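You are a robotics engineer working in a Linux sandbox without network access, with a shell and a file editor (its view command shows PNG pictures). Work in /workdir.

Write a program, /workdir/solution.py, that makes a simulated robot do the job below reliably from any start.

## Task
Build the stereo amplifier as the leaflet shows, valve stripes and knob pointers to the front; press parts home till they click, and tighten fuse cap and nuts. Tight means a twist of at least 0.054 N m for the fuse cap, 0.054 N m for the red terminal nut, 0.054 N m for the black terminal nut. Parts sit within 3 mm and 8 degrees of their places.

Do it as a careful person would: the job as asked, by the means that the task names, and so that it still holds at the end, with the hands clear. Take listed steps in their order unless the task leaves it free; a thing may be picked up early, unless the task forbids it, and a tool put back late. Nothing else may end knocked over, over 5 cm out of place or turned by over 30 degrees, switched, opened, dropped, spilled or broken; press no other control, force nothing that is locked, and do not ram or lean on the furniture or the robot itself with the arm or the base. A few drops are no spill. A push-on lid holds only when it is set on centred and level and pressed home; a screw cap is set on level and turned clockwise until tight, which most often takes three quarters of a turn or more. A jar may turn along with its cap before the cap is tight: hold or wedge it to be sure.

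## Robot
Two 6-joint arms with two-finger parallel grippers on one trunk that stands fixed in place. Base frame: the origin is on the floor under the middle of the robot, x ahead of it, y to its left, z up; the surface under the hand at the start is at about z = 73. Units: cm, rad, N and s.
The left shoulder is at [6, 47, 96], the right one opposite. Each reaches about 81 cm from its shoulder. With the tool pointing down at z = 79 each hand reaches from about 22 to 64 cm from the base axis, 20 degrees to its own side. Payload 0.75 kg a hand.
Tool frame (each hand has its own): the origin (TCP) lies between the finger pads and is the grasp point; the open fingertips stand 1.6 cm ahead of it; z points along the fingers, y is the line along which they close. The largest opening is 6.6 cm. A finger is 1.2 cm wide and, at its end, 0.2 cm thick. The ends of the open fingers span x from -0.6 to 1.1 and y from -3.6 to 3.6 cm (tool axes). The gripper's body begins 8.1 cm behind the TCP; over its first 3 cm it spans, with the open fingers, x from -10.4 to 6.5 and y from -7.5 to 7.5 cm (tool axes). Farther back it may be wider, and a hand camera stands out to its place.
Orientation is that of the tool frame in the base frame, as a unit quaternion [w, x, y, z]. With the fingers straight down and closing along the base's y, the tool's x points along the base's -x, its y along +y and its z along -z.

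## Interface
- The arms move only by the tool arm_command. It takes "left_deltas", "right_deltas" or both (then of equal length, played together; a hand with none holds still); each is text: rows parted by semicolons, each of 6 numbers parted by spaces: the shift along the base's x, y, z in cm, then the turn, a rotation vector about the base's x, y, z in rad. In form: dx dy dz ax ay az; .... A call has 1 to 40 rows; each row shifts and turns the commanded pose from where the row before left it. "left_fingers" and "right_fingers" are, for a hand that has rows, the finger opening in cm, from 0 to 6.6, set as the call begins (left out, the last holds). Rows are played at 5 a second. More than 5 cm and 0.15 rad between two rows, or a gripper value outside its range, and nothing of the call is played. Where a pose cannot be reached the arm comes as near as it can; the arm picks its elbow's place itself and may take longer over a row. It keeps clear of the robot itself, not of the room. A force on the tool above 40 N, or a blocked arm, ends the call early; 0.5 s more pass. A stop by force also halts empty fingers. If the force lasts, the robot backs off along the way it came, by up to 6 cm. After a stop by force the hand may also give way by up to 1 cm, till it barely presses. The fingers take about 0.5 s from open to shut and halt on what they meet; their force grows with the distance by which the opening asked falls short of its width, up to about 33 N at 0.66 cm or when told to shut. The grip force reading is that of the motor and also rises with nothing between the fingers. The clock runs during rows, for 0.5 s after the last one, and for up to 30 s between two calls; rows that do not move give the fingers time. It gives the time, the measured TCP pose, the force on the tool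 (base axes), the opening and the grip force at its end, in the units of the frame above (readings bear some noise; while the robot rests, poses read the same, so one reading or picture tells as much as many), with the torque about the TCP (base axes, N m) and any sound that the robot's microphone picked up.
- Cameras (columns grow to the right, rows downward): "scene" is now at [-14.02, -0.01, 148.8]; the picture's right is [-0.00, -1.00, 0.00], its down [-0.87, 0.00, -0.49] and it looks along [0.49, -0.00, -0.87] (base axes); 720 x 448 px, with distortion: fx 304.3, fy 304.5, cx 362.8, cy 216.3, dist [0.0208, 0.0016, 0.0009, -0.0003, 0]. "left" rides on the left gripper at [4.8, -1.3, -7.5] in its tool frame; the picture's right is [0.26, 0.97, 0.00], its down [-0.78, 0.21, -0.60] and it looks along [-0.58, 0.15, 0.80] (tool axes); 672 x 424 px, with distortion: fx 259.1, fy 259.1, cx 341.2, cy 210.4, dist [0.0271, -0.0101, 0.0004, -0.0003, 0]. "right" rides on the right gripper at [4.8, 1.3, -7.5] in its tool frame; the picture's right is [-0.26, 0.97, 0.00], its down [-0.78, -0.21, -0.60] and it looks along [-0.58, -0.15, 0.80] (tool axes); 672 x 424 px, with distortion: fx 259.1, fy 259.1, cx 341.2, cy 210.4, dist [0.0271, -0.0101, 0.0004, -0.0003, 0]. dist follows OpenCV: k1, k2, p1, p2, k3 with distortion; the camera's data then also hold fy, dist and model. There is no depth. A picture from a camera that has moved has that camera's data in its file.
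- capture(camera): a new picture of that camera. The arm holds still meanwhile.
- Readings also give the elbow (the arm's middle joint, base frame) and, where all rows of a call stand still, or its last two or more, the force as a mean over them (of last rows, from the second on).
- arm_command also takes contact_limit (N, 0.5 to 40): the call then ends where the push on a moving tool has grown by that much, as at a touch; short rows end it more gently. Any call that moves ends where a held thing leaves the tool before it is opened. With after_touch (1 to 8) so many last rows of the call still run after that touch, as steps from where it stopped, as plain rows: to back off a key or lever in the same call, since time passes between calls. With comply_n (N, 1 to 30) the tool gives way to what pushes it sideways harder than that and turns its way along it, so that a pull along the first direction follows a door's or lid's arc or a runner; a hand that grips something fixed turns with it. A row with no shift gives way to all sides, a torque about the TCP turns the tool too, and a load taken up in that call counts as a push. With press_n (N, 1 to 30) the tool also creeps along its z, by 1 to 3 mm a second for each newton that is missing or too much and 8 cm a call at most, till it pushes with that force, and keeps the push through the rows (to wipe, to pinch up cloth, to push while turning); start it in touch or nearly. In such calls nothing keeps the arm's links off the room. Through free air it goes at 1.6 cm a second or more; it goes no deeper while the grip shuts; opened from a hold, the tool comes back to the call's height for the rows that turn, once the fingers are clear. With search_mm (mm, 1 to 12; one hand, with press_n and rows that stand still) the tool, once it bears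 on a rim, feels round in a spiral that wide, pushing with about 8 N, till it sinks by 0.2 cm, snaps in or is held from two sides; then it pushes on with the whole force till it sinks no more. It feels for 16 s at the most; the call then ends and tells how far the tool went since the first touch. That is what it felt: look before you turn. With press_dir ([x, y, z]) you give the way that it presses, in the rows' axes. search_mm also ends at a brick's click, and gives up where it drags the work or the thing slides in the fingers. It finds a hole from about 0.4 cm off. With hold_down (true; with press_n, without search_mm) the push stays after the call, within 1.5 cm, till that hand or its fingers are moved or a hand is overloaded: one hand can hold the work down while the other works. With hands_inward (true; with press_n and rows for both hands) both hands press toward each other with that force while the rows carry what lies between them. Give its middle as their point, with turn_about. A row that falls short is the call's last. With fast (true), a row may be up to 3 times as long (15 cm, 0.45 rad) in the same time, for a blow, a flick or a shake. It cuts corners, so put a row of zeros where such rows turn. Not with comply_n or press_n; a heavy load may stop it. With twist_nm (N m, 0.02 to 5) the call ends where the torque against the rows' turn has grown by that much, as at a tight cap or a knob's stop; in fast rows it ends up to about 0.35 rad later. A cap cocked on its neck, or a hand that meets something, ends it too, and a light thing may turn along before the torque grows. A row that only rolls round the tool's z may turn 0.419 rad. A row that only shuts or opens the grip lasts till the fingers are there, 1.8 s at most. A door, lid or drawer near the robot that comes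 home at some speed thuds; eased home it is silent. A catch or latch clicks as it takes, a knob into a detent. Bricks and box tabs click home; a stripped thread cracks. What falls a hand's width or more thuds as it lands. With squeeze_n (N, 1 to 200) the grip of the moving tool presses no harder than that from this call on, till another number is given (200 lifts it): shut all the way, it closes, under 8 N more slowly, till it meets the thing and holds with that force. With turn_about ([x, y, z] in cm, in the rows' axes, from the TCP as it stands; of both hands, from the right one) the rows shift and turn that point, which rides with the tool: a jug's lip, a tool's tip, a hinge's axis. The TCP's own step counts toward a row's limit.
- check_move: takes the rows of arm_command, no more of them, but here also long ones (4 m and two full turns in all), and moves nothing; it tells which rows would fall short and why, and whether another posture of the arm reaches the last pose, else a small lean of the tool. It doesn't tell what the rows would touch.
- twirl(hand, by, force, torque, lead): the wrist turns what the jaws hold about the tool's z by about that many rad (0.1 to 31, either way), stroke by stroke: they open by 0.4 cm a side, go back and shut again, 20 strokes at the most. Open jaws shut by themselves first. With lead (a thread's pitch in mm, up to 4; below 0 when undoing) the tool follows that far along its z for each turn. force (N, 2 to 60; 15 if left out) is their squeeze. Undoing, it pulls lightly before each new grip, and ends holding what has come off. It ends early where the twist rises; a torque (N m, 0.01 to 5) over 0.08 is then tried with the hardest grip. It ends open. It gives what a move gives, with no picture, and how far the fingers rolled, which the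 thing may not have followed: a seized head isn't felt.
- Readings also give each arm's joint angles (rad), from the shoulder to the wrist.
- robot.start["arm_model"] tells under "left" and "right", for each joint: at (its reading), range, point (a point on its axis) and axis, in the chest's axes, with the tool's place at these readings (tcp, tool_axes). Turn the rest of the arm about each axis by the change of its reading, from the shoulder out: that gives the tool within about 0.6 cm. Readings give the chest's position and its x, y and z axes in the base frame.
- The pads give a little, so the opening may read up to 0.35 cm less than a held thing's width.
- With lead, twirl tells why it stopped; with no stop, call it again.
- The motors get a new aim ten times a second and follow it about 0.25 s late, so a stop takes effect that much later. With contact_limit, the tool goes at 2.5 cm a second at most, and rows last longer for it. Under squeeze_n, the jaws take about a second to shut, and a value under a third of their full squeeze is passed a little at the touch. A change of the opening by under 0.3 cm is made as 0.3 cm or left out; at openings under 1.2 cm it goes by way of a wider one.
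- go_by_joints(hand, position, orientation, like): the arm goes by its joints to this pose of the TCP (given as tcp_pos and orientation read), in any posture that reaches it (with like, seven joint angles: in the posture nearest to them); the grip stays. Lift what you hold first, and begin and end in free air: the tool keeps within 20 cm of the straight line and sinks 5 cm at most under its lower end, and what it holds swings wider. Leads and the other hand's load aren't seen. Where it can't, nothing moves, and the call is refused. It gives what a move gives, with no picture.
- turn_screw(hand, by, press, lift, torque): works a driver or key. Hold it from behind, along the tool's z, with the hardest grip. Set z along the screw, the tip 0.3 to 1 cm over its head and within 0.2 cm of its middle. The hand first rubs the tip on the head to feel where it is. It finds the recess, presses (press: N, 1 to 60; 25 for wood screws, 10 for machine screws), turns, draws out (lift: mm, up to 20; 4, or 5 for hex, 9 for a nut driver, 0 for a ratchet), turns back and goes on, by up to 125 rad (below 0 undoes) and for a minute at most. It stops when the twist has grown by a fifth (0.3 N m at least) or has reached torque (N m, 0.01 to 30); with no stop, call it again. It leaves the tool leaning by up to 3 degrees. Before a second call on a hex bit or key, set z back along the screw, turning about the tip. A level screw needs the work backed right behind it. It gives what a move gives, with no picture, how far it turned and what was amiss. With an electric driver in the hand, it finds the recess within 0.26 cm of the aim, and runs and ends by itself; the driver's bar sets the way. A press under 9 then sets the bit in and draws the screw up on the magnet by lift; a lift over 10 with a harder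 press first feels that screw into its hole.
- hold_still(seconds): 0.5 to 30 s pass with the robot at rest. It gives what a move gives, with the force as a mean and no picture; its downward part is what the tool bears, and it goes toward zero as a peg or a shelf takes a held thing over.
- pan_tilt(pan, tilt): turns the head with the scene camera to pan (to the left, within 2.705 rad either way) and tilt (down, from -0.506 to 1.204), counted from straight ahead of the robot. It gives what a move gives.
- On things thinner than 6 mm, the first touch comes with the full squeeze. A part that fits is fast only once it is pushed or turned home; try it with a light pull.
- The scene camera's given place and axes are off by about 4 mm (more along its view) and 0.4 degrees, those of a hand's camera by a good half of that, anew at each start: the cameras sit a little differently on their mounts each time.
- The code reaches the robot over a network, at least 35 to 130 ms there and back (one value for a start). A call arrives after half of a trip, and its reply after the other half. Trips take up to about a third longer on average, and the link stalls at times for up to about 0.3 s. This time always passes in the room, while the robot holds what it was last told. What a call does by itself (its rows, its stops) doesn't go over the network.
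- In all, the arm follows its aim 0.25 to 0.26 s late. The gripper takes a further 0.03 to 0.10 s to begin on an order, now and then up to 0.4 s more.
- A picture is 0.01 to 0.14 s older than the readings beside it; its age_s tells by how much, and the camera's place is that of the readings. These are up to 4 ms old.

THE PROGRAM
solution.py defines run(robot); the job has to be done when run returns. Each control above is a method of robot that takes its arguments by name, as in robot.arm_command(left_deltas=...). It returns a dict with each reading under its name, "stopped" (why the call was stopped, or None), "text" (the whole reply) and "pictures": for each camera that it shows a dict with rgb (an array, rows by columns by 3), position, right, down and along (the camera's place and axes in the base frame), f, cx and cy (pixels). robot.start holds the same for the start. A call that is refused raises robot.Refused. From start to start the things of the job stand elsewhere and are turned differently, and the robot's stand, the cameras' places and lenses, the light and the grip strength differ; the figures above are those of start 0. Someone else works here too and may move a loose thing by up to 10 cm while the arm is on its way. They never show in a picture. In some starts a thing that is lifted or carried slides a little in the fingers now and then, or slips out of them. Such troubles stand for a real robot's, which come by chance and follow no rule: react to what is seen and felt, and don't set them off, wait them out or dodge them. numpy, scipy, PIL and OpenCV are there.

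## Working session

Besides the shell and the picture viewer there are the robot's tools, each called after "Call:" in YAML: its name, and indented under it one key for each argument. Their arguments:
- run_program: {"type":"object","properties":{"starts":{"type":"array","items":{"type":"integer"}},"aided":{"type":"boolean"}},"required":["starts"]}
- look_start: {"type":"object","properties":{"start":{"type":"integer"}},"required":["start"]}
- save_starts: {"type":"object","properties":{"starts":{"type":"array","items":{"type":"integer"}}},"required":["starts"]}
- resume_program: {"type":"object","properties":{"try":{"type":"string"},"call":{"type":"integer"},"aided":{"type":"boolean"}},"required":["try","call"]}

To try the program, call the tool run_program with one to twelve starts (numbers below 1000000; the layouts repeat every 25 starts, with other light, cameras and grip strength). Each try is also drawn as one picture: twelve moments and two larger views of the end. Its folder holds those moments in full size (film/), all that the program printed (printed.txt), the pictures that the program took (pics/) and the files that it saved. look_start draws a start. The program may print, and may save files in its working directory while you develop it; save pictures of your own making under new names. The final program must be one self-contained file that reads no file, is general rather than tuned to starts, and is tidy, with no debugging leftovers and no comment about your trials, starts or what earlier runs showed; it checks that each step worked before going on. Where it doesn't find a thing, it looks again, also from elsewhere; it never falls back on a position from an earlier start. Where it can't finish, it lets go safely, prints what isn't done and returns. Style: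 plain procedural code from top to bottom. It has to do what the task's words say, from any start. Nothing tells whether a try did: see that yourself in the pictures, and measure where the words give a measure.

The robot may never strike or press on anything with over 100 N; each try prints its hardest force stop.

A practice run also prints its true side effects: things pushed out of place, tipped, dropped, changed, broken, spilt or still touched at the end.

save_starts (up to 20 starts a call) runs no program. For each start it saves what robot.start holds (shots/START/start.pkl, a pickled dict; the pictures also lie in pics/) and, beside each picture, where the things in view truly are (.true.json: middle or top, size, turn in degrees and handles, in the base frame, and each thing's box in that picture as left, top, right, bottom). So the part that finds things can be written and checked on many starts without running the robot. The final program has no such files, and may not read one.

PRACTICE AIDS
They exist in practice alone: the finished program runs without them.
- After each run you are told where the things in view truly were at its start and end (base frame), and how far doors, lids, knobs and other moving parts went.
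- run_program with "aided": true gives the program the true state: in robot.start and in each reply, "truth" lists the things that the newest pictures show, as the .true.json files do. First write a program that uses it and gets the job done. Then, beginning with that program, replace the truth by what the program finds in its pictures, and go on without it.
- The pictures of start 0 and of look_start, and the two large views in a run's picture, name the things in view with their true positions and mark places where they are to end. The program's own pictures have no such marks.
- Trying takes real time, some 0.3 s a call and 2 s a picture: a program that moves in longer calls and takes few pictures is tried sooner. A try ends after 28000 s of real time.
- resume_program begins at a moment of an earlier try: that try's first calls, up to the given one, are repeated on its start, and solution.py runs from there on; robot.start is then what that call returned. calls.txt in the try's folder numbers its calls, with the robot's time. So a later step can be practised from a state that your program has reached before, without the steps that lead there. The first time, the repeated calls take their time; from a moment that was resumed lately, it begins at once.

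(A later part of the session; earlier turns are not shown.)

```bash
cd /workdir; cat src/60_plan.py src/45_gripper.py
```

```text
# ---------------------------------------------------------------------------
# Choosing grasps. A part that no hand can take straight to its seat is set down
# on the way, turned or within the other hand's reach, and taken anew.
# ---------------------------------------------------------------------------

PITCHES = np.radians([0, 180] + [side * angle for side in (1, -1)
                                 for angle in (15, 25, 35, 45, 53, 60, 68, 90, 115, 127, 135, 150)])
# Gaps between an open finger and the part, and how unwelcome each is.
FINGER_GAPS = ((0.55, 0.0), (0.3, 1.0))
TRANSFER_COST = 3.0


def pinch_point(part):
    """The point of the tool at which it pinches a part."""
    return FINGERTIP - Z * min(0.1 + 0.3 * part["radius"], 0.7)


def grasp_table(rows, point):
    """From rows of height, turn, width and cost: the tool's poses in a part's frame, by row and spin."""
    tools = [[frame(height * Z, rot(spin * Z) @ turn @ DOWN) for spin in SPINS] for height, turn, _, _ in rows]
    return {"tool": np.array(tools) @ frame(-point),
            "width": np.array([row[2] for row in rows]), "cost": np.array([row[3] for row in rows])}


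def grasps(part):
    """The ways to take a part: by its sides, or for want of room by its ends."""
    rows = [(height, rot(pitch * Y), 2 * part["radius"], 0.8 * rank)
            for rank, height in enumerate(part["grips"]) for pitch in PITCHES]
    length = part["top"] - part["foot"]
    if part["symmetry"] == 2:
        shallow = [(height, turn, width, cost + 1.5) for height, turn, width, cost in rows]
        ends = [(part["top"] / 2, rot(spin * Z) @ rot(side * np.pi / 2 * X), part["top"], 6.0)
                for spin in SPINS[:6] for side in (-1, 1)]
        return joined([grasp_table(rows, pinch_point(part)), grasp_table(shallow, FINGERTIP + 0.9 * Z)]
                      + [grasp_table(ends, FINGERTIP + (x, 0, 0.5)) for x in (-1.3, 0, 1.3)])
    if length < WIDE_OPEN - 0.7:
        rows += [(part["top"] - length / 2, rot(side * np.pi / 2 * X), length, 4.0) for side in (-1, 1)]
    return grasp_table(rows, pinch_point(part))


def posture_cost(q):
    cost = 2.0 * np.exp(-np.minimum(q - JOINT_LOW, JOINT_HIGH - q) / 0.22).sum(-1)
    return np.nan_to_num(cost + 0.03 * np.abs(q[..., 5]) + 0.1 * np.abs(q[..., 3]), nan=np.inf)


def hand_room(model, tools, openings):
    balls = SHUT_HAND + np.minimum(openings, WIDE_OPEN)[:, None, None] * HAND_SPREAD
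    return room(model, moved_balls(tools, balls), 1.0).min(-1, initial=1.0)


def grasp_costs(part, pose, table, model, rise=2.0, roll=0.05, gaps=FINGER_GAPS):
    """For each hand and grasp, how awkward it is; infinite if it is out of reach or the hand has no room."""
    tools = pose @ table["tool"]
    costs = np.full((2,) + tools.shape[:2], np.inf, np.float32)
    worth = (np.abs(tools[..., 2, 1]) < roll) & (tools[..., 2, 2] < -0.3) & np.isfinite(table["cost"])[:, None]
    if part["symmetry"] == 2:
        worth &= np.arange(len(SPINS)) % 6 == 0
        model = joined([model, placed(chosen(part["model"], part["model"]["form"] != BOX), pose)])
    for k, hand in enumerate(SIDE):
        low, high = (joints_for(hand, frame(z * Z) @ tools[worth], 0.1) for z in (0, rise))
        costs[k][worth] = (posture_cost(low) + posture_cost(high)) / 2
    worth &= np.isfinite(costs).any(0)
    tools, rows = tools[worth], np.nonzero(worth)[0]
    crowding = np.inf
    for gap, extra in gaps:
        spare = hand_room(model, tools, table["width"][rows] + 2 * gap)
        crowding = np.minimum(crowding, np.where(spare > -0.05, extra + 3 * np.exp(-spare.clip(-0.1) / 0.2), np.inf))
    costs[:, worth] += crowding + table["cost"][rows] + 1.5 * (1 + tools[:, 2, 2]) + 8 * tools[:, 2, 1] ** 2
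    return costs


def free_spots(part, model):
    """Well spread places on the mat, in the bench's frame, where there is room for a part."""
    model = chosen(model, model["centre"][:, 2] > TABLE_HEIGHT + 1.05)
    edge = 1.5 + part["top"] / 2
    spots = np.mgrid[MAT_X[0] + edge:4, MAT_Y[0] + edge:MAT_Y[1] - edge].reshape(2, -1).T
    points = apply(WORLD["bench"], np.column_stack([spots, np.full(len(spots), MAT_LEVEL + 0.8)]))
    spare = room(model, np.column_stack([points, np.full(len(points), part["radius"])]), 6)
    spare -= 0.005 * np.abs(points[:, 1])
    found = []
    while spare.max() > 0.8 and len(found) < 16:
        found.append(spots[np.argmax(spare)])
        spare[np.linalg.norm(spots - found[-1], axis=1) < 5.5] = 0
    return found


def resting_places(part, model, lying):
    """Free places to stand a part in, or to lay it down in."""
    model = chosen(model, model["centre"][:, 2] > TABLE_HEIGHT + 1.05)
    if lying:
        places = [on_bench((x, y, MAT_LEVEL + part["radius"]), rot(yaw * Z) @ rot(np.pi / 2 * Y))
                  @ frame(-part["top"] / 2 * Z) for x, y in free_spots(part, model) for yaw in SPINS[::2]]
        body = np.array([(0, side * part["radius"], z, 0.5) for side in (-1, 0, 1)
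                         for z in np.linspace(part["foot"], part["top"], 5)])
        return [pose for pose in places if room(model, moved_balls(pose, body), 1).min() > 0]
    holes = [on_bench(hole) for name, hole in RACK_HOLES if name == part["name"]]
    if holes or part["foot"] < -0.1:
        return [pose for pose in holes if vacant(pose, part)]
    return [on_bench((x, y, MAT_LEVEL)) for x, y in free_spots(part, model)]


def ways_round(costs, count):
    """For each grasp, its least cost over so many equal turns of the part about its axis."""
    return np.tile(costs.reshape(*costs.shape[:2], count, -1).min(2), count)


def plan_transfer(part, seat, model, whim=0.0):
    """The first move on the best way to a seat: its hand, its grasp and where it puts the part; or None.
    Without a seat, the part is just moved aside. Some whim varies the choice after a failure."""
    table, count = grasps(part), part["symmetry"]
    here = grasp_costs(part, part["pose"], table, model, roll=0.55)
    if np.isinf(here.min()):
        return None
    here += WORLD["dice"].uniform(0, whim, here.shape[:2])[..., None]
    direct = [] if seat is None else [(seat, grasp_costs(part, seat, table, model, part["rise"] + 1.5))]
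    onward = ways_round(direct[0][1], count) if direct else np.zeros_like(here)
    usual = (table["cost"] == 0) | (here.min((0, 2)) < here.min() + 0.7)
    usual |= bool(direct) & (onward.min((0, 2)) < onward.min() + 0.7)
    at_rest = dict(table, cost=np.where(usual, table["cost"], np.inf))
    options, rests = direct, []
    for lying in (False, True):
        best = min([(here + ways_round(costs, count)).min() for _, costs in options], default=np.inf)
        if best < here.min() + onward.min() + TRANSFER_COST + (2 * lying if count == 2 else 6 * lying):
            break
        for pose in resting_places(part, model if direct else obstacles(), lying):
            costs = grasp_costs(part, pose, at_rest, model, gaps=FINGER_GAPS[:1]) + 0.5 * lying
            rests += [(pose @ turned(SPINS[k], Z), np.roll(costs, -k, 2))
                      for k in range(0, len(SPINS) // count, 6 if count == 2 else 2)]
        for _ in range(2):
            options = direct + [(pose, costs + TRANSFER_COST + (costs + onward).min()) for pose, costs in rests]
            onward = ways_round(np.min([onward] + [costs for _, costs in options], 0), count)
    totals = [(here + ways_round(costs, count)).min() for _, costs in options]
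    if np.isinf(min(totals, default=np.inf)):
        return None
    place, costs = options[np.argmin(totals)]
    k, row, spin = np.unravel_index(np.argmin(here + ways_round(costs, count)), here.shape)
    turns = np.arange(0, len(SPINS), len(SPINS) // count)
    turn = turns[np.argmin(costs[k, row, (spin + turns) % len(SPINS)])]
    return {"hand": list(SIDE)[k], "grasp": table["tool"][row, spin], "width": table["width"][row],
            "place": place @ turned(SPINS[turn], Z)}
# ---------------------------------------------------------------------------
# The shape of a hand, in its tool frame.
# ---------------------------------------------------------------------------

FINGERTIP = np.array([0.35, 0.0, 1.55])
WIDE_OPEN = 6.6
# Sections of a finger: z, its span along x, and how far out from the tip its two faces lie.
FINGER = np.array([[1.55, -0.12, 0.8, 0.0, 0.12], [-3.3, -2.15, 1.8, 0.5, 2.3], [-4.3, -2.55, 2.65, 0.6, 2.6],
                   [-5.4, -2.9, 2.85, 0.7, 2.75], [-6.1, -2.1, 2.05, 0.75, 2.75], [-8.0, -2.1, 2.05, 0.75, 2.75]])


def hand_balls():
    """Balls that fill a shut hand, and which way each moves as it opens. Those far from the tip are padded."""
    balls = []
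    for z, count in ((1.5, 3), (1.05, 3), (0.5, 2), (-0.2, 2), (-1.1, 2), (-2.2, 2), (-3.5, 3), (-5.0, 3), (-7.0, 2)):
        left, right, inner, outer = (np.interp(-z, -FINGER[:, 0], column) for column in FINGER.T[1:])
        half = (outer - inner) / 2
        balls += [(x, side * (inner + half), z, 1.15 * half, side)
                  for x in np.linspace(left + half, right - half, count) for side in (-1, 1)]
    balls += [(x, y, -9.3, 1.8, 0) for x in (-1.6, 0.9) for y in np.linspace(-6.2, 6.2, 6)]
    balls += [(x, y, z, radius, 0) for y in (-1.4, 1.4) for x, z, radius in (
        (5.15, -8.2, 1.0), (-9.6, -10.3, 0.55), (-10.3, -11.9, 1.0), (-7.8, -11.8, 1.9))]
    balls += [(-5, 0, -12, 1.8, 0), (-1.3, 0, -12.5, 3, 0), (0, 0, -16, 4.3, 0), (0, 0, -20, 3.8, 0)]
    balls = np.array(balls)
    balls[:, 3] += 0.03 * np.linalg.norm(balls[:, :3] - FINGERTIP, axis=1)
    return balls[:, :4], np.outer(balls[:, 4], (0, 0.5, 0, 0))


SHUT_HAND, HAND_SPREAD = hand_balls()
HAND_BODY = SHUT_HAND[HAND_SPREAD[:, 1] == 0]


def moved_balls(poses, balls):
    """Balls carried by a pose, or by each of several poses."""
    points = balls[..., :3] @ np.swapaxes(poses[..., :3, :3], -1, -2) + poses[..., None, :3, 3]
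    return np.concatenate([points, np.broadcast_to(balls[..., 3:], points.shape[:-1] + (1,))], -1)


def finger_pieces(opening):
    """The corners of small blocks that cover both fingers."""
    heights = np.array([1.6, 1.1, 0.6, 0, -0.7, -1.5, -2.4, -3.3, -4.3, -5.4, -6.1, -8])
    left, right, inner, outer = (np.interp(-heights, -FINGER[:, 0], column) for column in FINGER.T[1:])
    across = np.linspace(left - 0.1, right + 0.1, 4)
    return np.array([[(across[i + a, k + b], side * (opening / 2 + y), heights[k + b])
                      for a in (0, 1) for b in (0, 1) for y in (inner[k + b] - 0.08, outer[k + b] + 0.25)]
                     for i in range(3) for k in range(len(heights) - 1) for side in (-1, 1)])
```

```bash
cd /workdir; cat src/65_handle.py
```

```text
# ---------------------------------------------------------------------------
# Taking, placing and pressing parts.
# ---------------------------------------------------------------------------

# The tries to get a keyed part in, in degrees: how far it is turned beforehand, and its spins on the rim.
TO_AND_FRO = (0, 4, 8, 12, 0, -4, -8, -12, 0)
KEYED_TRIES = ((0, [0]), (0, TO_AND_FRO), (6, [0]), (-12, [0]), (6, TO_AND_FRO))
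PLAIN_TRIES = ((0, [0]),) * 4


def loose_opening(part, tool):
    """The widest opening around a part for which the fingers have room."""
    if part["width"] > 5:
        openings = np.linspace(WIDE_OPEN, part["width"] + 0.6, 3)
    else:
        openings = part["width"] + np.array([1.5, 1.1, 0.85, 0.6])
    spare = hand_room(obstacles(part), np.array([tool] * len(openings)), openings)
    return openings[np.argmax(np.minimum(spare + 0.2, (openings - part["width"]) / 2))]


def grips(hand, part):
    return -0.45 < ARMS[hand]["opening"] - part["width"] < 0.35 and ARMS[hand]["opening"] > 0.25


def clearing_height(part, tool):
    """How far a tool must rise for its fingertips to be above a part, and for the hand to have some room."""
    top = height_span(placed(part["model"], part_pose(part)))[1]
    heights = max(top - apply(tool, FINGERTIP)[2], 0) + np.arange(0.9, 6.5, 0.5)
    spare = hand_room(obstacles(part), np.array([shifted(tool, z * Z) for z in heights]),
                      np.full(len(heights), part["width"] + 1))
    return heights[np.argmax(np.minimum(spare, 0.6) - 0.02 * heights)]


def joints_over(hand, tool, height):
    """Joint readings for the given height over a tool pose, or for as much of it as is within reach."""
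    q = joints_for(hand, np.array([shifted(tool, z * Z) for z in np.linspace(height, 0.3 * height, 12)]), 0.02)
    return q[np.argmax(np.isfinite(q[:, 0]))]


def come_down(hand, goal, height):
    """Brings the tool straight down until it is the given height over a goal pose."""
    heights = np.linspace(true_tool(hand)[2, 3] - goal[2, 3], height, 3)[1:]
    path = joints_for(hand, np.array([shifted(goal, z * Z) for z in heights]), 0)
    return np.isfinite(path).all() and not drive(hand, list(path), pace=0.3, rest=2)["cut short"]


def reach_round(part, hand, grasp):
    """Brings the open fingers round a part, after a last look that it is still there. Tells whether they are."""
    goal, point = part["pose"] @ grasp, pinch_point(part)
    above = joints_over(hand, goal, max(clearing_height(part, goal), 2.2))
    if not (make_way(hand) and travel(hand, above, loose_opening(part, goal))):
        return False
    views = [take_view(hand)]
    pose, match = refit(part, views, np.array([0.15, 0.15, 0.03, 0.003, 0.003, 0.03]))
    log("before", part, pose, views, match)
    if match < 0.25:
        return False
    part["pose"], goal = pose, pose @ grasp
    lower(hand, point, goal)
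    log("hover", hand, point, goal, bearing(hand))
    if np.linalg.norm(offset_from(hand, point, goal)) < 0.3 and height_over(hand, point, goal) < 0.4:
        return True
    draw_up(hand, point, clearing_height(part, true_tool(hand)))
    return False


def let_go(part, hand):
    part.update(pose=part_pose(part), hand=None)
    ARMS[hand]["load"] = None
    command(hand, [STILL] * 3, fingers=max(loose_opening(part, true_tool(hand)), ARMS[hand]["opening"] + 0.6))
    draw_up(hand, pinch_point(part), clearing_height(part, true_tool(hand)))


def pick_up(part, hand, grasp):
    """Takes a part and lifts it. Tells whether the hand holds it."""
    if not reach_round(part, hand, grasp):
        return False
    point, rim = pinch_point(part), rim_height(part, part["pose"])
    miss = apply(inverse(true_tool(hand)) @ part["pose"] @ grasp, point) - point
    command(hand, [STILL] * 4, fingers=0, squeeze_n=200)
    log("grip", miss, ARMS[hand]["opening"])
    if grips(hand, part):
        part.update(pose=shifted(inverse(grasp), miss * (1, 0, 1)), hand=hand, match=0)
        ARMS[hand]["load"] = part
        if draw_up(hand, apply(part["pose"], part["foot"] * Z), rim + 0.4, 30 if part["fast"] else 18):
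            part["fast"] = False
            lift(hand, 3.0, rest=1)
            if grips(hand, part):
                return True
        relax(hand)
    let_go(part, hand)
    return False


def relax(hand):
    """Takes all push off the tool."""
    play(hand, [ARMS[hand]["q"] + ARMS[hand]["slack"].mean(0)], pace=0.2, rest=1)


def push_down(hand, point, goal, force):
    """Aims the joints so that a point of the tool, kept over its place in a goal pose, pushes straight down."""
    arm = ARMS[hand]
    q = joints_for(hand, shifted(goal, Z * height_over(hand, point, goal)), -0.1)
    lead = arm["slack"].mean(0) - GIVE * point_slopes(hand, point)[:, 2] * force / 100
    lead[1] += np.ptp(arm["slack"][:, 1]) / 2
    play(hand, [(arm["q"] if np.isnan(q[0]) else q) + lead], pace=0.2, rest=1)
    log("push", hand, point, goal, bearing(hand))


def sink(hand, point, goal):
    """Lowers a point of the tool straight down till it bears on something. Gives its height over a goal pose."""
    start, height = true_tool(hand), height_over(hand, point, goal)
    for _ in range(30):
        played = shift_aim(hand, [-0.4 * offset_from(hand, point, start) - (0.2 if height < 2 else 0.4) * Z])
        before, height = height, height_over(hand, point, goal)
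        log("sink", hand, point, goal, bearing(hand))
        if not played or height < -0.5 or bearing(hand) > TOUCH + 20 * max(before - height, 0):
            break
    return height


def grope(hand):
    """Feels round for a hole. As that leaves the arm's aim unknown, it is then set anew where the arm stands."""
    arm, robot = ARMS[hand], WORLD["robot"]
    command(hand, [STILL] * 5, press_n=6, press_dir=[0, 0, -1], search_mm=5)
    arm["aim"] = arm["q"] + arm["slack"].mean(0)
    pose = tool_pose(hand, arm["aim"])
    orientation = np.roll(Rotation.from_matrix(pose[:3, :3]).as_quat(), 1)
    if np.all((JOINT_LOW < arm["aim"]) & (arm["aim"] < JOINT_HIGH)):
        with contextlib.suppress(robot.Refused):
            note_readings(robot.go_by_joints(hand=hand, position=pose[:3, 3].tolist(), orientation=orientation.tolist(),
                                             like=np.insert(arm["aim"], 2, 0).tolist()))


def feel_in(part, point, goal, spins):
    """Lowers a held part. Where it bears on a rim, it is tried at the given spins, and then feels round for its hole.
    Tells whether it went in."""
    hand, level, rim = part["hand"], entry_level(part), np.inf
    place = goal @ part["pose"]
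    while level < sink(hand, point, goal) < rim - 0.4:
        rim, held = height_over(hand, point, goal), part["pose"]
        for spin in np.radians(spins):
            push_down(hand, point, place @ turned(spin, Z) @ inverse(held), 5 if spin else 7)
            if height_over(hand, point, goal) < max(rim - 0.3, level):
                part["pose"] = held @ turned(-spin, Z)
                break
        else:
            grope(hand)
            log("feel", hand, point, goal, bearing(hand))
        spins = [0]
    return height_over(hand, point, goal) <= level


def press_home(hand, point, goal, clicks, lowest, highest):
    """Pushes harder and harder, easing what grows sideways, until more than so many clicks have been heard.
    Gives up where the tool slips aside, or is not between the given heights over a goal pose."""
    arm, slopes = ARMS[hand], point_slopes(hand, point)
    for k in range(12):
        more = min(4.5, 34 - bearing(hand), 38 - np.linalg.norm(arm["force"]))
        if k < 2:
            push_down(hand, point, goal, 8 + 7 * k)
            first = arm["force"]
        else:
            change = 0.5 * (arm["force"] - first) * (1, 1, 0) - more * Z
            if more < 1 or not shift_aim(hand, [slopes.T * GIVE @ slopes @ change / 100]):
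                break
            log("push", hand, point, goal, bearing(hand))
        if (WORLD["clicks"] > clicks or not lowest < height_over(hand, point, goal) < highest
                or np.linalg.norm(offset_from(hand, point, goal)) > 0.35):
            break


def misfit(part, place):
    """How far a part is off a place sideways and upward, and by what angle."""
    pose = inverse(place) @ part_pose(part)
    angles = [np.linalg.norm(rotvec(pose @ turned(spin, Z))) for spin in SPINS[::len(SPINS) // part["symmetry"]]]
    angle = min(angles) if part["symmetry"] <= 2 else np.arccos(np.clip(pose[2, 2], -1, 1))
    return np.array([np.hypot(*pose[:2, 3]), pose[2, 3], angle])


def entry_level(part):
    """A part that is lower than this over its seat has gone in."""
    return min(part["proud"] + 0.38, (part["proud"] + part["rise"]) / 2)


def stands_in(part, place):
    return np.all(misfit(part, place) < (0.35, entry_level(part), 0.2))


def placeable(part, places):
    """For each place, whether a held part can be set down there as it now sits in the fingers."""
    tools = np.array(places) @ inverse(part["pose"])
    spare = hand_room(obstacles(part), tools, np.full(len(tools), part["width"] + 0.3))
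    return np.isfinite(joints_for(part["hand"], tools, 0.02)[:, 0]) & (spare > -0.2)


def take_aim(part, anchor, place, hands):
    """Looks how a held part sits in the fingers. Gives its foot as a point of the tool, the tool's goal,
    if need be with the part a little turned or tilted, and whether the part is seen and the hand can get there."""
    seen = measure_in_hand(part, [take_view(hand) for hand in hands])
    places = [WORLD[anchor] @ place @ turned(spin, Z) @ turned(tilt, part["pose"][1, :3])
              for tilt in (0, 0.035, -0.035, 0.07, -0.07)
              for spin in ((0, 0.1, -0.1, 0.2, -0.2) if part["symmetry"] > 2 else (0,))]
    possible = placeable(part, places)
    goal = places[np.argmax(possible)] @ inverse(part["pose"])
    return apply(part["pose"], part["foot"] * Z), goal, seen and possible.any()


def insert(part, anchor, place, hands, spins):
    """Brings a held part from just over a hole into it, and presses it home where it clicks. Tells whether it is in."""
    hand, clicks = part["hand"], WORLD["clicks"]
    latches = anchor == "chassis" and part["fastening"] == "click"
    point, goal, possible = take_aim(part, anchor, place, hands)
    if not possible:
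        return False
    lower(hand, point, shifted(goal, part["rise"] * Z))
    log("hover", hand, point, goal, bearing(hand))
    felt = feel_in(part, point, goal, spins)
    for press in (latches, latches, False):
        relax(hand)
        point, goal, possible = take_aim(part, anchor, place, hands)
        part["fast"] = WORLD["clicks"] > clicks
        entered = stands_in(part, shifted(WORLD[anchor] @ place, 0.25 * felt * Z)) or (felt and not latches)
        log("misfit", misfit(part, WORLD[anchor] @ place), felt, entered, part["fast"])
        if part["fast"] or not (entered and press and possible):
            return part["fast"] or (entered and not press)
        press_home(hand, point, goal, clicks, height_over(hand, point, goal) - 0.5, part["rise"] - 0.1)
        felt = False


def put(part, place):
    """Sets a held part in a place. Tells whether it is there."""
    hand, rim = part["hand"], rim_height(part, place)
    anchor = "chassis" if place[2, 3] > WORLD["chassis"][2, 3] and rim else "bench"
    place, hands = inverse(WORLD[anchor]) @ place, [hand]
    point, goal, possible = take_aim(part, anchor, place, hands)
    if not (travel(hand, joints_over(hand, goal, rim + 2.0)) and grips(hand, part)):
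        return False
    hands += [OTHER[hand]] * bool(rim and watch(part))
    for turn, spins in KEYED_TRIES if part["symmetry"] == 1 and anchor == "chassis" else PLAIN_TRIES:
        part["pose"] = part["pose"] @ turned(np.radians(turn), Z)
        point, goal, possible = take_aim(part, anchor, place, hands)
        if not (grips(hand, part) and possible and come_down(hand, goal, rim + 1)):
            break
        if not rim:
            lower(hand, point, shifted(goal, 0.3 * Z))
            sink(hand, point, goal)
            relax(hand)
            return height_over(hand, point, goal) < 0.8
        if insert(part, anchor, place, hands, spins):
            return True
        draw_up(hand, point, rim + 1.8 - misfit(part, WORLD[anchor] @ place)[1])
    return False


def put_away(part, origin):
    """Puts a held part back where it came from, or else down wherever the hand can."""
    model, turn = obstacles(part), frame(turn=part_pose(part)[:3, :3])
    places = [origin] + [pose @ turned(spin, Z) for lying in (False, True)
                         for pose in resting_places(part, model, lying)
                         for spin in SPINS[::6 if part["symmetry"] == 2 else 1]
                         if abs((pose @ turned(spin, Z) @ inverse(part["pose"]))[2, 1]) < 0.3]
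    places += [frame(on_bench((x, y, MAT_LEVEL - height_span(placed(part["model"], turn))[0]))[:3, 3]) @ turn
               for x, y in free_spots(part, model)]
    for place in np.array(places)[placeable(part, places)][:9:4]:
        part["match"] = 0
        if not grips(part["hand"], part) or put(part, place):
            break
    let_go(part, part["hand"])


def transfer(part, move):
    """Carries out a planned move. Tells whether the part got to its place."""
    origin, part["width"], place, chassis = part["pose"], move["width"], move["place"], WORLD["chassis"]
    log("plan", move)
    if not pick_up(part, move["hand"], move["grasp"]):
        return False
    if not put(part, WORLD["chassis"] @ inverse(chassis) @ place if place[2, 3] > chassis[2, 3] else place):
        log("put failed")
        put_away(part, origin)
        return False
    let_go(part, move["hand"])
    return True


def press_on_top(part, seat):
    """Presses a part that stands in its seat down with the fingertips: till it clicks, or just to settle it."""
    opening, clicks = 0.85 * part["radius"], WORLD["clicks"]
    table = grasp_table([(0, rot(pitch * Y), opening, 6 - 6 * np.cos(pitch)) for pitch in PITCHES], FINGERTIP)
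    top = frame(apply(part["pose"], part["top"] * Z))
    costs = grasp_costs(dict(part, symmetry=1), top, table, obstacles(part), gaps=((0, 0),))
    k, row, spin = np.unravel_index(np.argmin(costs), costs.shape)
    hand, goal = list(SIDE)[k], top @ table["tool"][row, spin]
    if np.isinf(costs.min()) or not (make_way(hand) and travel(hand, joints_over(hand, goal, 2.0), opening)):
        return
    log("top", hand, np.degrees(PITCHES[row]))
    take_view(hand)
    lower(hand, FINGERTIP, shifted(goal, 0.3 * Z))
    sink(hand, FINGERTIP, goal)
    goal = shifted(goal, apply(on_chassis(seat), part["top"] * Z) - top[:3, 3])
    if part["fast"]:
        for force in (8, 14):
            push_down(hand, FINGERTIP, goal, force)
    else:
        press_home(hand, FINGERTIP, goal, clicks, -0.9, np.inf)
    relax(hand)
    draw_up(hand, FINGERTIP, 1.5)
    part["fast"] |= WORLD["clicks"] > clicks
```

```bash
cd /workdir; cat src/50_arms.py src/52_paths.py
```

```text
# ---------------------------------------------------------------------------
# Driving the arms. The joints sag and trail their aims by their friction, and
# their readings are off by amounts that are estimated from pictures of the bench.
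# ---------------------------------------------------------------------------

WORLD = {}
ARMS = {}
# For each joint, in rad or rad per N m: sag under weight, friction, its growth with weight, give under a push.
SAG = np.array([0, 2.3, 1.9, 6, 6, 0]) * 1e-3
FRICTION = np.array([2.3, 7.5, 6, 2.2, 3.6, 2.8]) * 1e-3
LOAD_FRICTION = np.array([0, 1.1, 0.5, 2, 2.5, 0]) * 1e-3
GIVE = np.array([4.5, 4.5, 5, 18, 18, 30]) * 1e-3
# Joint offsets, camera mount (shift, turn) and arm base (shift, turn).
ERROR_SPREAD = np.repeat([0.015, 0.06, 0.2, 0.004, 1.5, 0.012], 3)
TOUCH = 5.5
STILL = np.zeros(6)
NEIGHBOURS = np.mgrid[-4:5, -4:5, -4:5].reshape(3, -1).T


def read_joints(reply, hand):
    """Joint angles, sharpened by the finer readings of the tool and the elbow."""
    q = np.delete(np.array(reply[hand + "_joint angles"], float), 2)
    tool, points, axes = arm_chain(hand, q)
    elbow = np.cross(axes, points[2] - points) * (np.arange(6) < 2)[:, None]
    slopes = np.vstack([np.cross(axes, tool[:3, 3] - points).T, elbow.T, 10 * np.eye(6)])
    misses = np.r_[reply[hand + "_tcp_pos"] - tool[:3, 3], reply[hand + "_elbow"] - points[2], np.zeros(6)]
    return q + np.linalg.lstsq(slopes, misses, rcond=None)[0]


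def note_readings(reply):
    for hand, arm in ARMS.items():
        arm.update(q=read_joints(reply, hand), opening=reply[hand + "_opening"],
                   force=np.array(reply[hand + "_force"], float))
    note_sounds(reply)


def note_sounds(reply):
    for line in reply["text"].splitlines():
        if line.startswith("heard"):
            WORLD["clicks"] += line.count("snap") + line.count("click") - line.count("pop")


def usual_slack(hand, q):
    """The leads of the aim at which each joint begins to turn back, and to turn on."""
    tool, points, axes = arm_chain(hand, q)
    weights = ((7.8, 0.35 * points[0] + 0.65 * points[2], 1), (10.9, (points[2] + points[3]) / 2, 2),
               (11.0, points[3] + 8.6 * tool[:3, 2], 4))
    load = sum(np.sum(np.cross(middle - points, -Z * weight / 100) * axes, 1) * (np.arange(6) <= last)
               for weight, middle, last in weights)
    return np.outer((-1, 1), FRICTION + LOAD_FRICTION * np.abs(load)) - SAG * load


def set_up_arms(robot):
    WORLD.clear()
    WORLD.update(robot=robot, parts=[], unseen=[], clicks=0, dice=np.random.default_rng(0))
    for hand in SIDE:
        q = read_joints(robot.start, hand)
        mount = inverse(tool_pose(hand, q)) @ stated_camera_pose(robot.start["pictures"][hand])
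        slack = usual_slack(hand, q)
        ARMS[hand] = {"aim": q + slack.mean(0), "slack": slack, "heading": np.zeros(6), "stated mount": mount,
                      "errors": np.zeros(18), "doubt": np.diag(ERROR_SPREAD ** 2), "sightings": [],
                      "local error": np.eye(4), "load": None}
    note_readings(robot.start)


def base_error(hand):
    arm = ARMS[hand]
    shift, turn = arm["errors"][12:15], arm["errors"][15:]
    return arm["local error"] @ frame(shoulder(hand) + shift, rot(turn)) @ frame(-shoulder(hand))


def true_tool(hand, q=None):
    """Where the tool truly is at the given, or else the present, joint readings."""
    arm = ARMS[hand]
    return base_error(hand) @ tool_pose(hand, (arm["q"] if q is None else q) + arm["errors"][:6])


def camera_mount(hand):
    return nudged(ARMS[hand]["stated mount"], ARMS[hand]["errors"][6:12])


def clear_of_deck(hand, q):
    """Whether the robot, which goes by its readings alone, will find its hand clear of its own deck."""
    angles = q.reshape(-1, 6) * np.where([1, 0, 0, 1, 0, 1], -SIDE[hand], 1)
    if not len(angles):
        return np.zeros(q.shape[:-1], bool)
    upper = Rotation.from_euler("ZY", angles[:, :2])
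    lower = upper * Rotation.from_euler("Y", angles[:, 2:3] - np.pi / 2)
    wrist = shoulder(hand) + upper.apply(UPPER_ARM) + lower.apply(FOREARM * X)
    turn = (lower * Rotation.from_euler("XYX", angles[:, 3:])).as_matrix() @ FLANGE_TO_TOOL
    points = wrist[:, ::2, None] + turn[:, ::2] @ (HAND_BODY[:, :3] + WRIST_TO_TCP * Z).T
    gaps = np.linalg.norm((points - DECK_EDGE[:, None]).clip(0), axis=1) - HAND_BODY[:, 3]
    return (gaps.min(1) > 0.4).reshape(q.shape[:-1])


def joints_for(hand, poses, margin=0.05):
    """The joint readings at which the tool truly has each pose; NaN where it is out of reach."""
    q = inverse_kinematics(hand, inverse(base_error(hand)) @ poses, ARMS[hand]["errors"][:6], margin)
    return np.where(clear_of_deck(hand, np.nan_to_num(q))[..., None], q, np.nan)


def point_slopes(hand, point):
    """How a point of the tool moves with each joint."""
    tool, points, axes = arm_chain(hand, ARMS[hand]["q"] + ARMS[hand]["errors"][:6])
    return np.cross(axes, apply(tool, point) - points)


def command(hand, rows, fingers=None, **options):
    if fingers is not None:
        options[hand + "_fingers"] = float(np.clip(fingers, 0, WIDE_OPEN))
    text = "; ".join(" ".join("%.5f" % value for value in row) for row in rows)
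    reply = WORLD["robot"].arm_command(**{hand + "_deltas": text}, **options)
    note_readings(reply)
    reply["cut short"] = bool(reply["stopped"]) or "out of reach" in reply["text"]
    if reply["cut short"]:
        slack = usual_slack(hand, ARMS[hand]["q"])
        ARMS[hand].update(aim=ARMS[hand]["q"] + slack.mean(0), slack=slack, heading=np.zeros(6))
    return reply


def play(hand, aims, pace=1.0, rest=0, **options):
    """Sends the arm's aim through the given joint angles, then lets it rest for some rows."""
    arm = ARMS[hand]
    rows, pose = [], tool_pose(hand, arm["aim"])
    for aim in aims:
        step = difference(tool_pose(hand, aim), pose)
        count = 1 + int(max(np.linalg.norm(step[:3]) / 4, np.linalg.norm(step[3:]) / 0.135,
                            np.abs(aim - arm["aim"]).max() / 0.22) / pace)
        while True:
            poses = [pose] + [tool_pose(hand, q) for q in np.linspace(arm["aim"], aim, count + 1)[1:]]
            steps = np.array([difference(b, a) for a, b in zip(poses, poses[1:])])
            if np.all(np.linalg.norm(steps.reshape(-1, 2, 3), axis=2) < (4.8, 0.145)):
                break
            count += 1
        rows += list(steps)
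        arm["aim"], pose = aim, poses[-1]
    rows += [STILL] * rest
    for first in range(0, len(rows), 40):
        reply = command(hand, rows[first:first + 40], **options)
        if reply["cut short"]:
            break
    return reply


def drive(hand, path, **options):
    """Moves through joint readings, with each aim set ahead by the joints' slack."""
    arm = ARMS[hand]
    aims, before, heading = [], arm["q"], arm["heading"]
    for q in path:
        heading = np.where(np.abs(q - before) > 0.002, np.sign(q - before), heading)
        slack = usual_slack(hand, q)
        aims.append(q + slack.mean(0) + heading * np.ptp(slack, axis=0) / 2)
        before = q
    reply = play(hand, aims, **options)
    if not reply["cut short"]:
        miss = (path[-1] - arm["q"]) * (options.get("rest", 0) > 0 and abs(bearing(hand)) < 9 and not strained(hand))
        play_share = 0.7 * miss.clip(-0.012, 0.012)
        arm.update(slack=slack + play_share, aim=arm["aim"] - miss + play_share, heading=heading)
    return reply


def learn_slack(hand, before):
    """In free air, a joint that has just moved is at one end of its slack, and none is beyond it."""
    arm = ARMS[hand]
    moved, lead = arm["q"] - before, arm["aim"] - arm["q"]
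    for j in range(6):
        end = int(lead[j] > arm["slack"][:, j].mean())
        way, surplus = 2 * end - 1, lead[j] - arm["slack"][end, j]
        if moved[j] * way > 0.0015 or surplus * way > 0:
            arm["slack"][slice(None) if way == arm["heading"][j] else end, j] += surplus
        if moved[j] * way > 0.0015:
            arm["heading"][j] = way


def shift_aim(hand, shifts):
    """Shifts the aim by the given steps. Tells whether they were played."""
    aim = inverse_kinematics(hand, shifted(tool_pose(hand, ARMS[hand]["aim"]), np.sum(shifts, 0)), 0, -0.15)
    if np.isnan(aim[0]) or command(hand, [np.r_[shift, 0, 0, 0] for shift in shifts] + [STILL])["cut short"]:
        return False
    ARMS[hand]["aim"] = aim
    return True


def shift_to(hand, point, target):
    """Brings a point of the tool to a place nearby. The aim is only shifted, as turns are played coarsely."""
    arm = ARMS[hand]
    tool, points, axes = arm_chain(hand, arm["aim"])
    per_shift = np.linalg.inv(np.hstack([np.cross(axes, tool[:3, 3] - points), axes]))[:3]
    slopes = point_slopes(hand, point)
    miss = target - apply(true_tool(hand), point)
    shift, before = miss, arm["q"]
    for step in (0.3, 0.1, 0.04, 0.015):
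        shifts = shift + step * NEIGHBOURS
        lead = arm["aim"] - arm["q"] + shifts @ per_shift
        left = (miss - (lead - lead.clip(*arm["slack"])) @ slopes) * (1, 1, 0.3)
        shift = shifts[np.argmin(np.sum(left ** 2 + 0.004 * (shifts - miss) ** 2, 1))]
    count = 1 + int(np.linalg.norm(shift) / 0.7)
    played = shift_aim(hand, [shift / count] * count)
    if played and -TOUCH - 2.5 < bearing(hand) < TOUCH:
        learn_slack(hand, before)
    return played


def strained(hand):
    return np.linalg.norm(ARMS[hand]["force"]) > 29


def bearing(hand):
    """How hard the tool bears down, in N, going by the shoulder's torque. Friction adds a little."""
    _, points, axes = arm_chain(hand, ARMS[hand]["q"])
    lever = np.cross(axes[1], points[3] - points[1])
    return lever @ ARMS[hand]["force"] / lever[2]
# ---------------------------------------------------------------------------
# Paths that keep clear of the bench, the parts and the other arm.
# ---------------------------------------------------------------------------

def arm_balls(hand, q, opening, loaded=True):
    """Balls that fill a hand, its forearm and what it holds."""
    arm = ARMS[hand]
    tool, points, _ = arm_chain(hand, q + arm["errors"][:6])
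    balls = [moved_balls(tool, SHUT_HAND + opening * HAND_SPREAD),
             np.column_stack([np.linspace(points[3], points[2], 6)[1:], np.full(5, 4.5)])]
    if loaded and arm["load"]:
        part = arm["load"]
        radius = np.linalg.norm(part["model"]["half"][0, :2]) if part["symmetry"] == 2 else part["radius"]
        heights = np.linspace(part["foot"] + 0.6 * radius, part["top"] - 0.6 * radius, 5)
        balls.append(moved_balls(tool @ part["pose"], np.array([(0, 0, z, radius) for z in heights])))
    return moved_balls(base_error(hand), np.vstack(balls))


def arm_model(hand):
    balls = arm_balls(hand, ARMS[hand]["q"], ARMS[hand]["opening"])
    return joined([solid(BALL, b[:3], [b[3] + 1.3] * 3, SHINY, weight=0) for b in balls if b[3] > 0.4])


def all_obstacles(hand):
    return joined([obstacles(ARMS[hand]["load"]), arm_model(OTHER[hand])] + WORLD["unseen"])


def rising(hand, q, height):
    """Joint readings that lift the tool straight up, or about the shoulder where that is out of reach."""
    path, count = [q], int(np.ceil(height / 2))
    for _ in range(count):
        pose = true_tool(hand, path[-1])
        lifted = joints_for(hand, shifted(pose, Z * height / count))
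        if np.isnan(lifted[0]):
            lifted = path[-1].copy()
            lifted[1] -= height / count / np.linalg.norm(pose[:3, 3] - shoulder(hand))
        path.append(lifted)
    return path


def way_to(hand, start, goal, opening, model):
    """Joint readings that lead up, across and down to the goal with as much room as its ends allow, or None."""
    ups, downs = rising(hand, start, 16), rising(hand, goal, 16)
    own = [room(model, np.array([arm_balls(hand, q, opening) for q in path]), 3) for path in (ups, downs)]
    usable = [np.minimum.accumulate(r.min(1)) > min(r[0].min(), 0.5) - 0.15 for r in own]
    most = np.min([r[some].max(0) for r, some in zip(own, usable)], 0) - 0.15
    for i, j in sorted(itertools.product((0, 1, 2, 4, 6, 8), repeat=2), key=sum):
        count = 2 + int(np.abs(ups[i] - downs[j]) @ (50, 40, 30, 15, 15, 10) / 3)
        needed = most.clip(-0.6, min(2.5, 0.15 * count))
        if usable[0][i] and usable[1][j] and np.all(np.minimum(own[0][i], own[1][j]) > needed):
            across = np.linspace(ups[i], downs[j], count)
            balls = np.array([arm_balls(hand, q, opening) for q in across])
            if np.all(room(model, balls, 3) > needed) and clear_of_deck(hand, across[1:]).all():
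                return ups[1:i + 1] + downs[j::-1]
    return None


def any_way_to(hand, goal, opening):
    """A way to the goal, if need be by a place of retreat from either end; or None."""
    start, model = ARMS[hand]["q"], all_obstacles(hand)
    path = way_to(hand, start, goal, opening, model)
    retreats = [home_joints(hand)]
    for tool in (true_tool(hand), true_tool(hand, goal)):
        retreats += [joints_for(hand, shifted(tool, 6 * way + Z)) for way in (-tool[:3, 2], X, -X, Y, -Y)]
    for q in retreats:
        if not path and np.isfinite(q[0]) and room(model, arm_balls(hand, q, opening), 2).min() > 1:
            first = way_to(hand, start, q, opening, model)
            second = first and way_to(hand, q, goal, opening, model)
            path = second and first + second
    return path


def home_joints(hand):
    return inverse_kinematics(hand, frame((26, 38 * SIDE[hand], 105), DOWN), 0, 0)


def travel(hand, goal, fingers=None):
    """Takes the arm to the given joint readings. Tells whether it got there."""
    arm = ARMS[hand]
    if np.isnan(goal[0]):
        return False
    if np.abs(goal - arm["q"]).max() > 0.3:
        arm["local error"] = np.eye(4)
    for _ in range(3):
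        path = any_way_to(hand, goal, max(arm["opening"], fingers or 0))
        if not path:
            return False
        if drive(hand, path, fingers=fingers, rest=2)["stopped"]:
            lift(hand, 3.0)
        if np.linalg.norm(difference(true_tool(hand, goal), true_tool(hand)) * np.repeat([1, 12], 3)) < 2:
            return True
    return False


def go_home(hand):
    return np.abs(ARMS[hand]["q"] - home_joints(hand)).max() < 0.1 or travel(hand, home_joints(hand))


def make_way(hand):
    """Gets the other arm out of a hand's way."""
    return go_home(OTHER[hand]) or (go_home(hand) and go_home(OTHER[hand]))


def lift(hand, height, **options):
    return drive(hand, rising(hand, ARMS[hand]["q"], height)[1:], pace=0.25, **options)


def height_over(hand, point, goal):
    return apply(true_tool(hand), point)[2] - apply(goal, point)[2]


def offset_from(hand, point, goal):
    return (apply(true_tool(hand), point) - apply(goal, point)) * (1, 1, 0)


def lower(hand, point, goal):
    """Lowers a point of the tool to its place in a goal pose, correcting sideways on the way down."""
    for _ in range(30):
        height = height_over(hand, point, goal)
        if height < 0.08 or bearing(hand) > TOUCH + 2 or strained(hand):
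            break
        centred = np.linalg.norm(offset_from(hand, point, goal)) < min(0.06 + 0.2 * height, 0.2)
        step = np.clip(0.45 * height, 0.2, 0.8) if centred else 0.05
        if not shift_to(hand, point, apply(goal, point) + max(height - step, 0) * Z):
            break


def draw_up(hand, point, height, pull=18):
    """Raises a point of the tool straight up, pulling no harder than given. Tells whether it came free."""
    start = true_tool(hand)
    for k in range(30):
        risen = height_over(hand, point, start)
        if risen > height or bearing(hand) < -pull:
            return risen > height
        step = 0.3 + 0.6 * max(risen, 0) * (np.linalg.norm(offset_from(hand, point, start)) < 0.25)
        if not shift_to(hand, point, apply(start, point) + max(risen + step, 0.2 * k) * Z):
            return not lift(hand, height - risen + 0.3)["stopped"]
    return False
```

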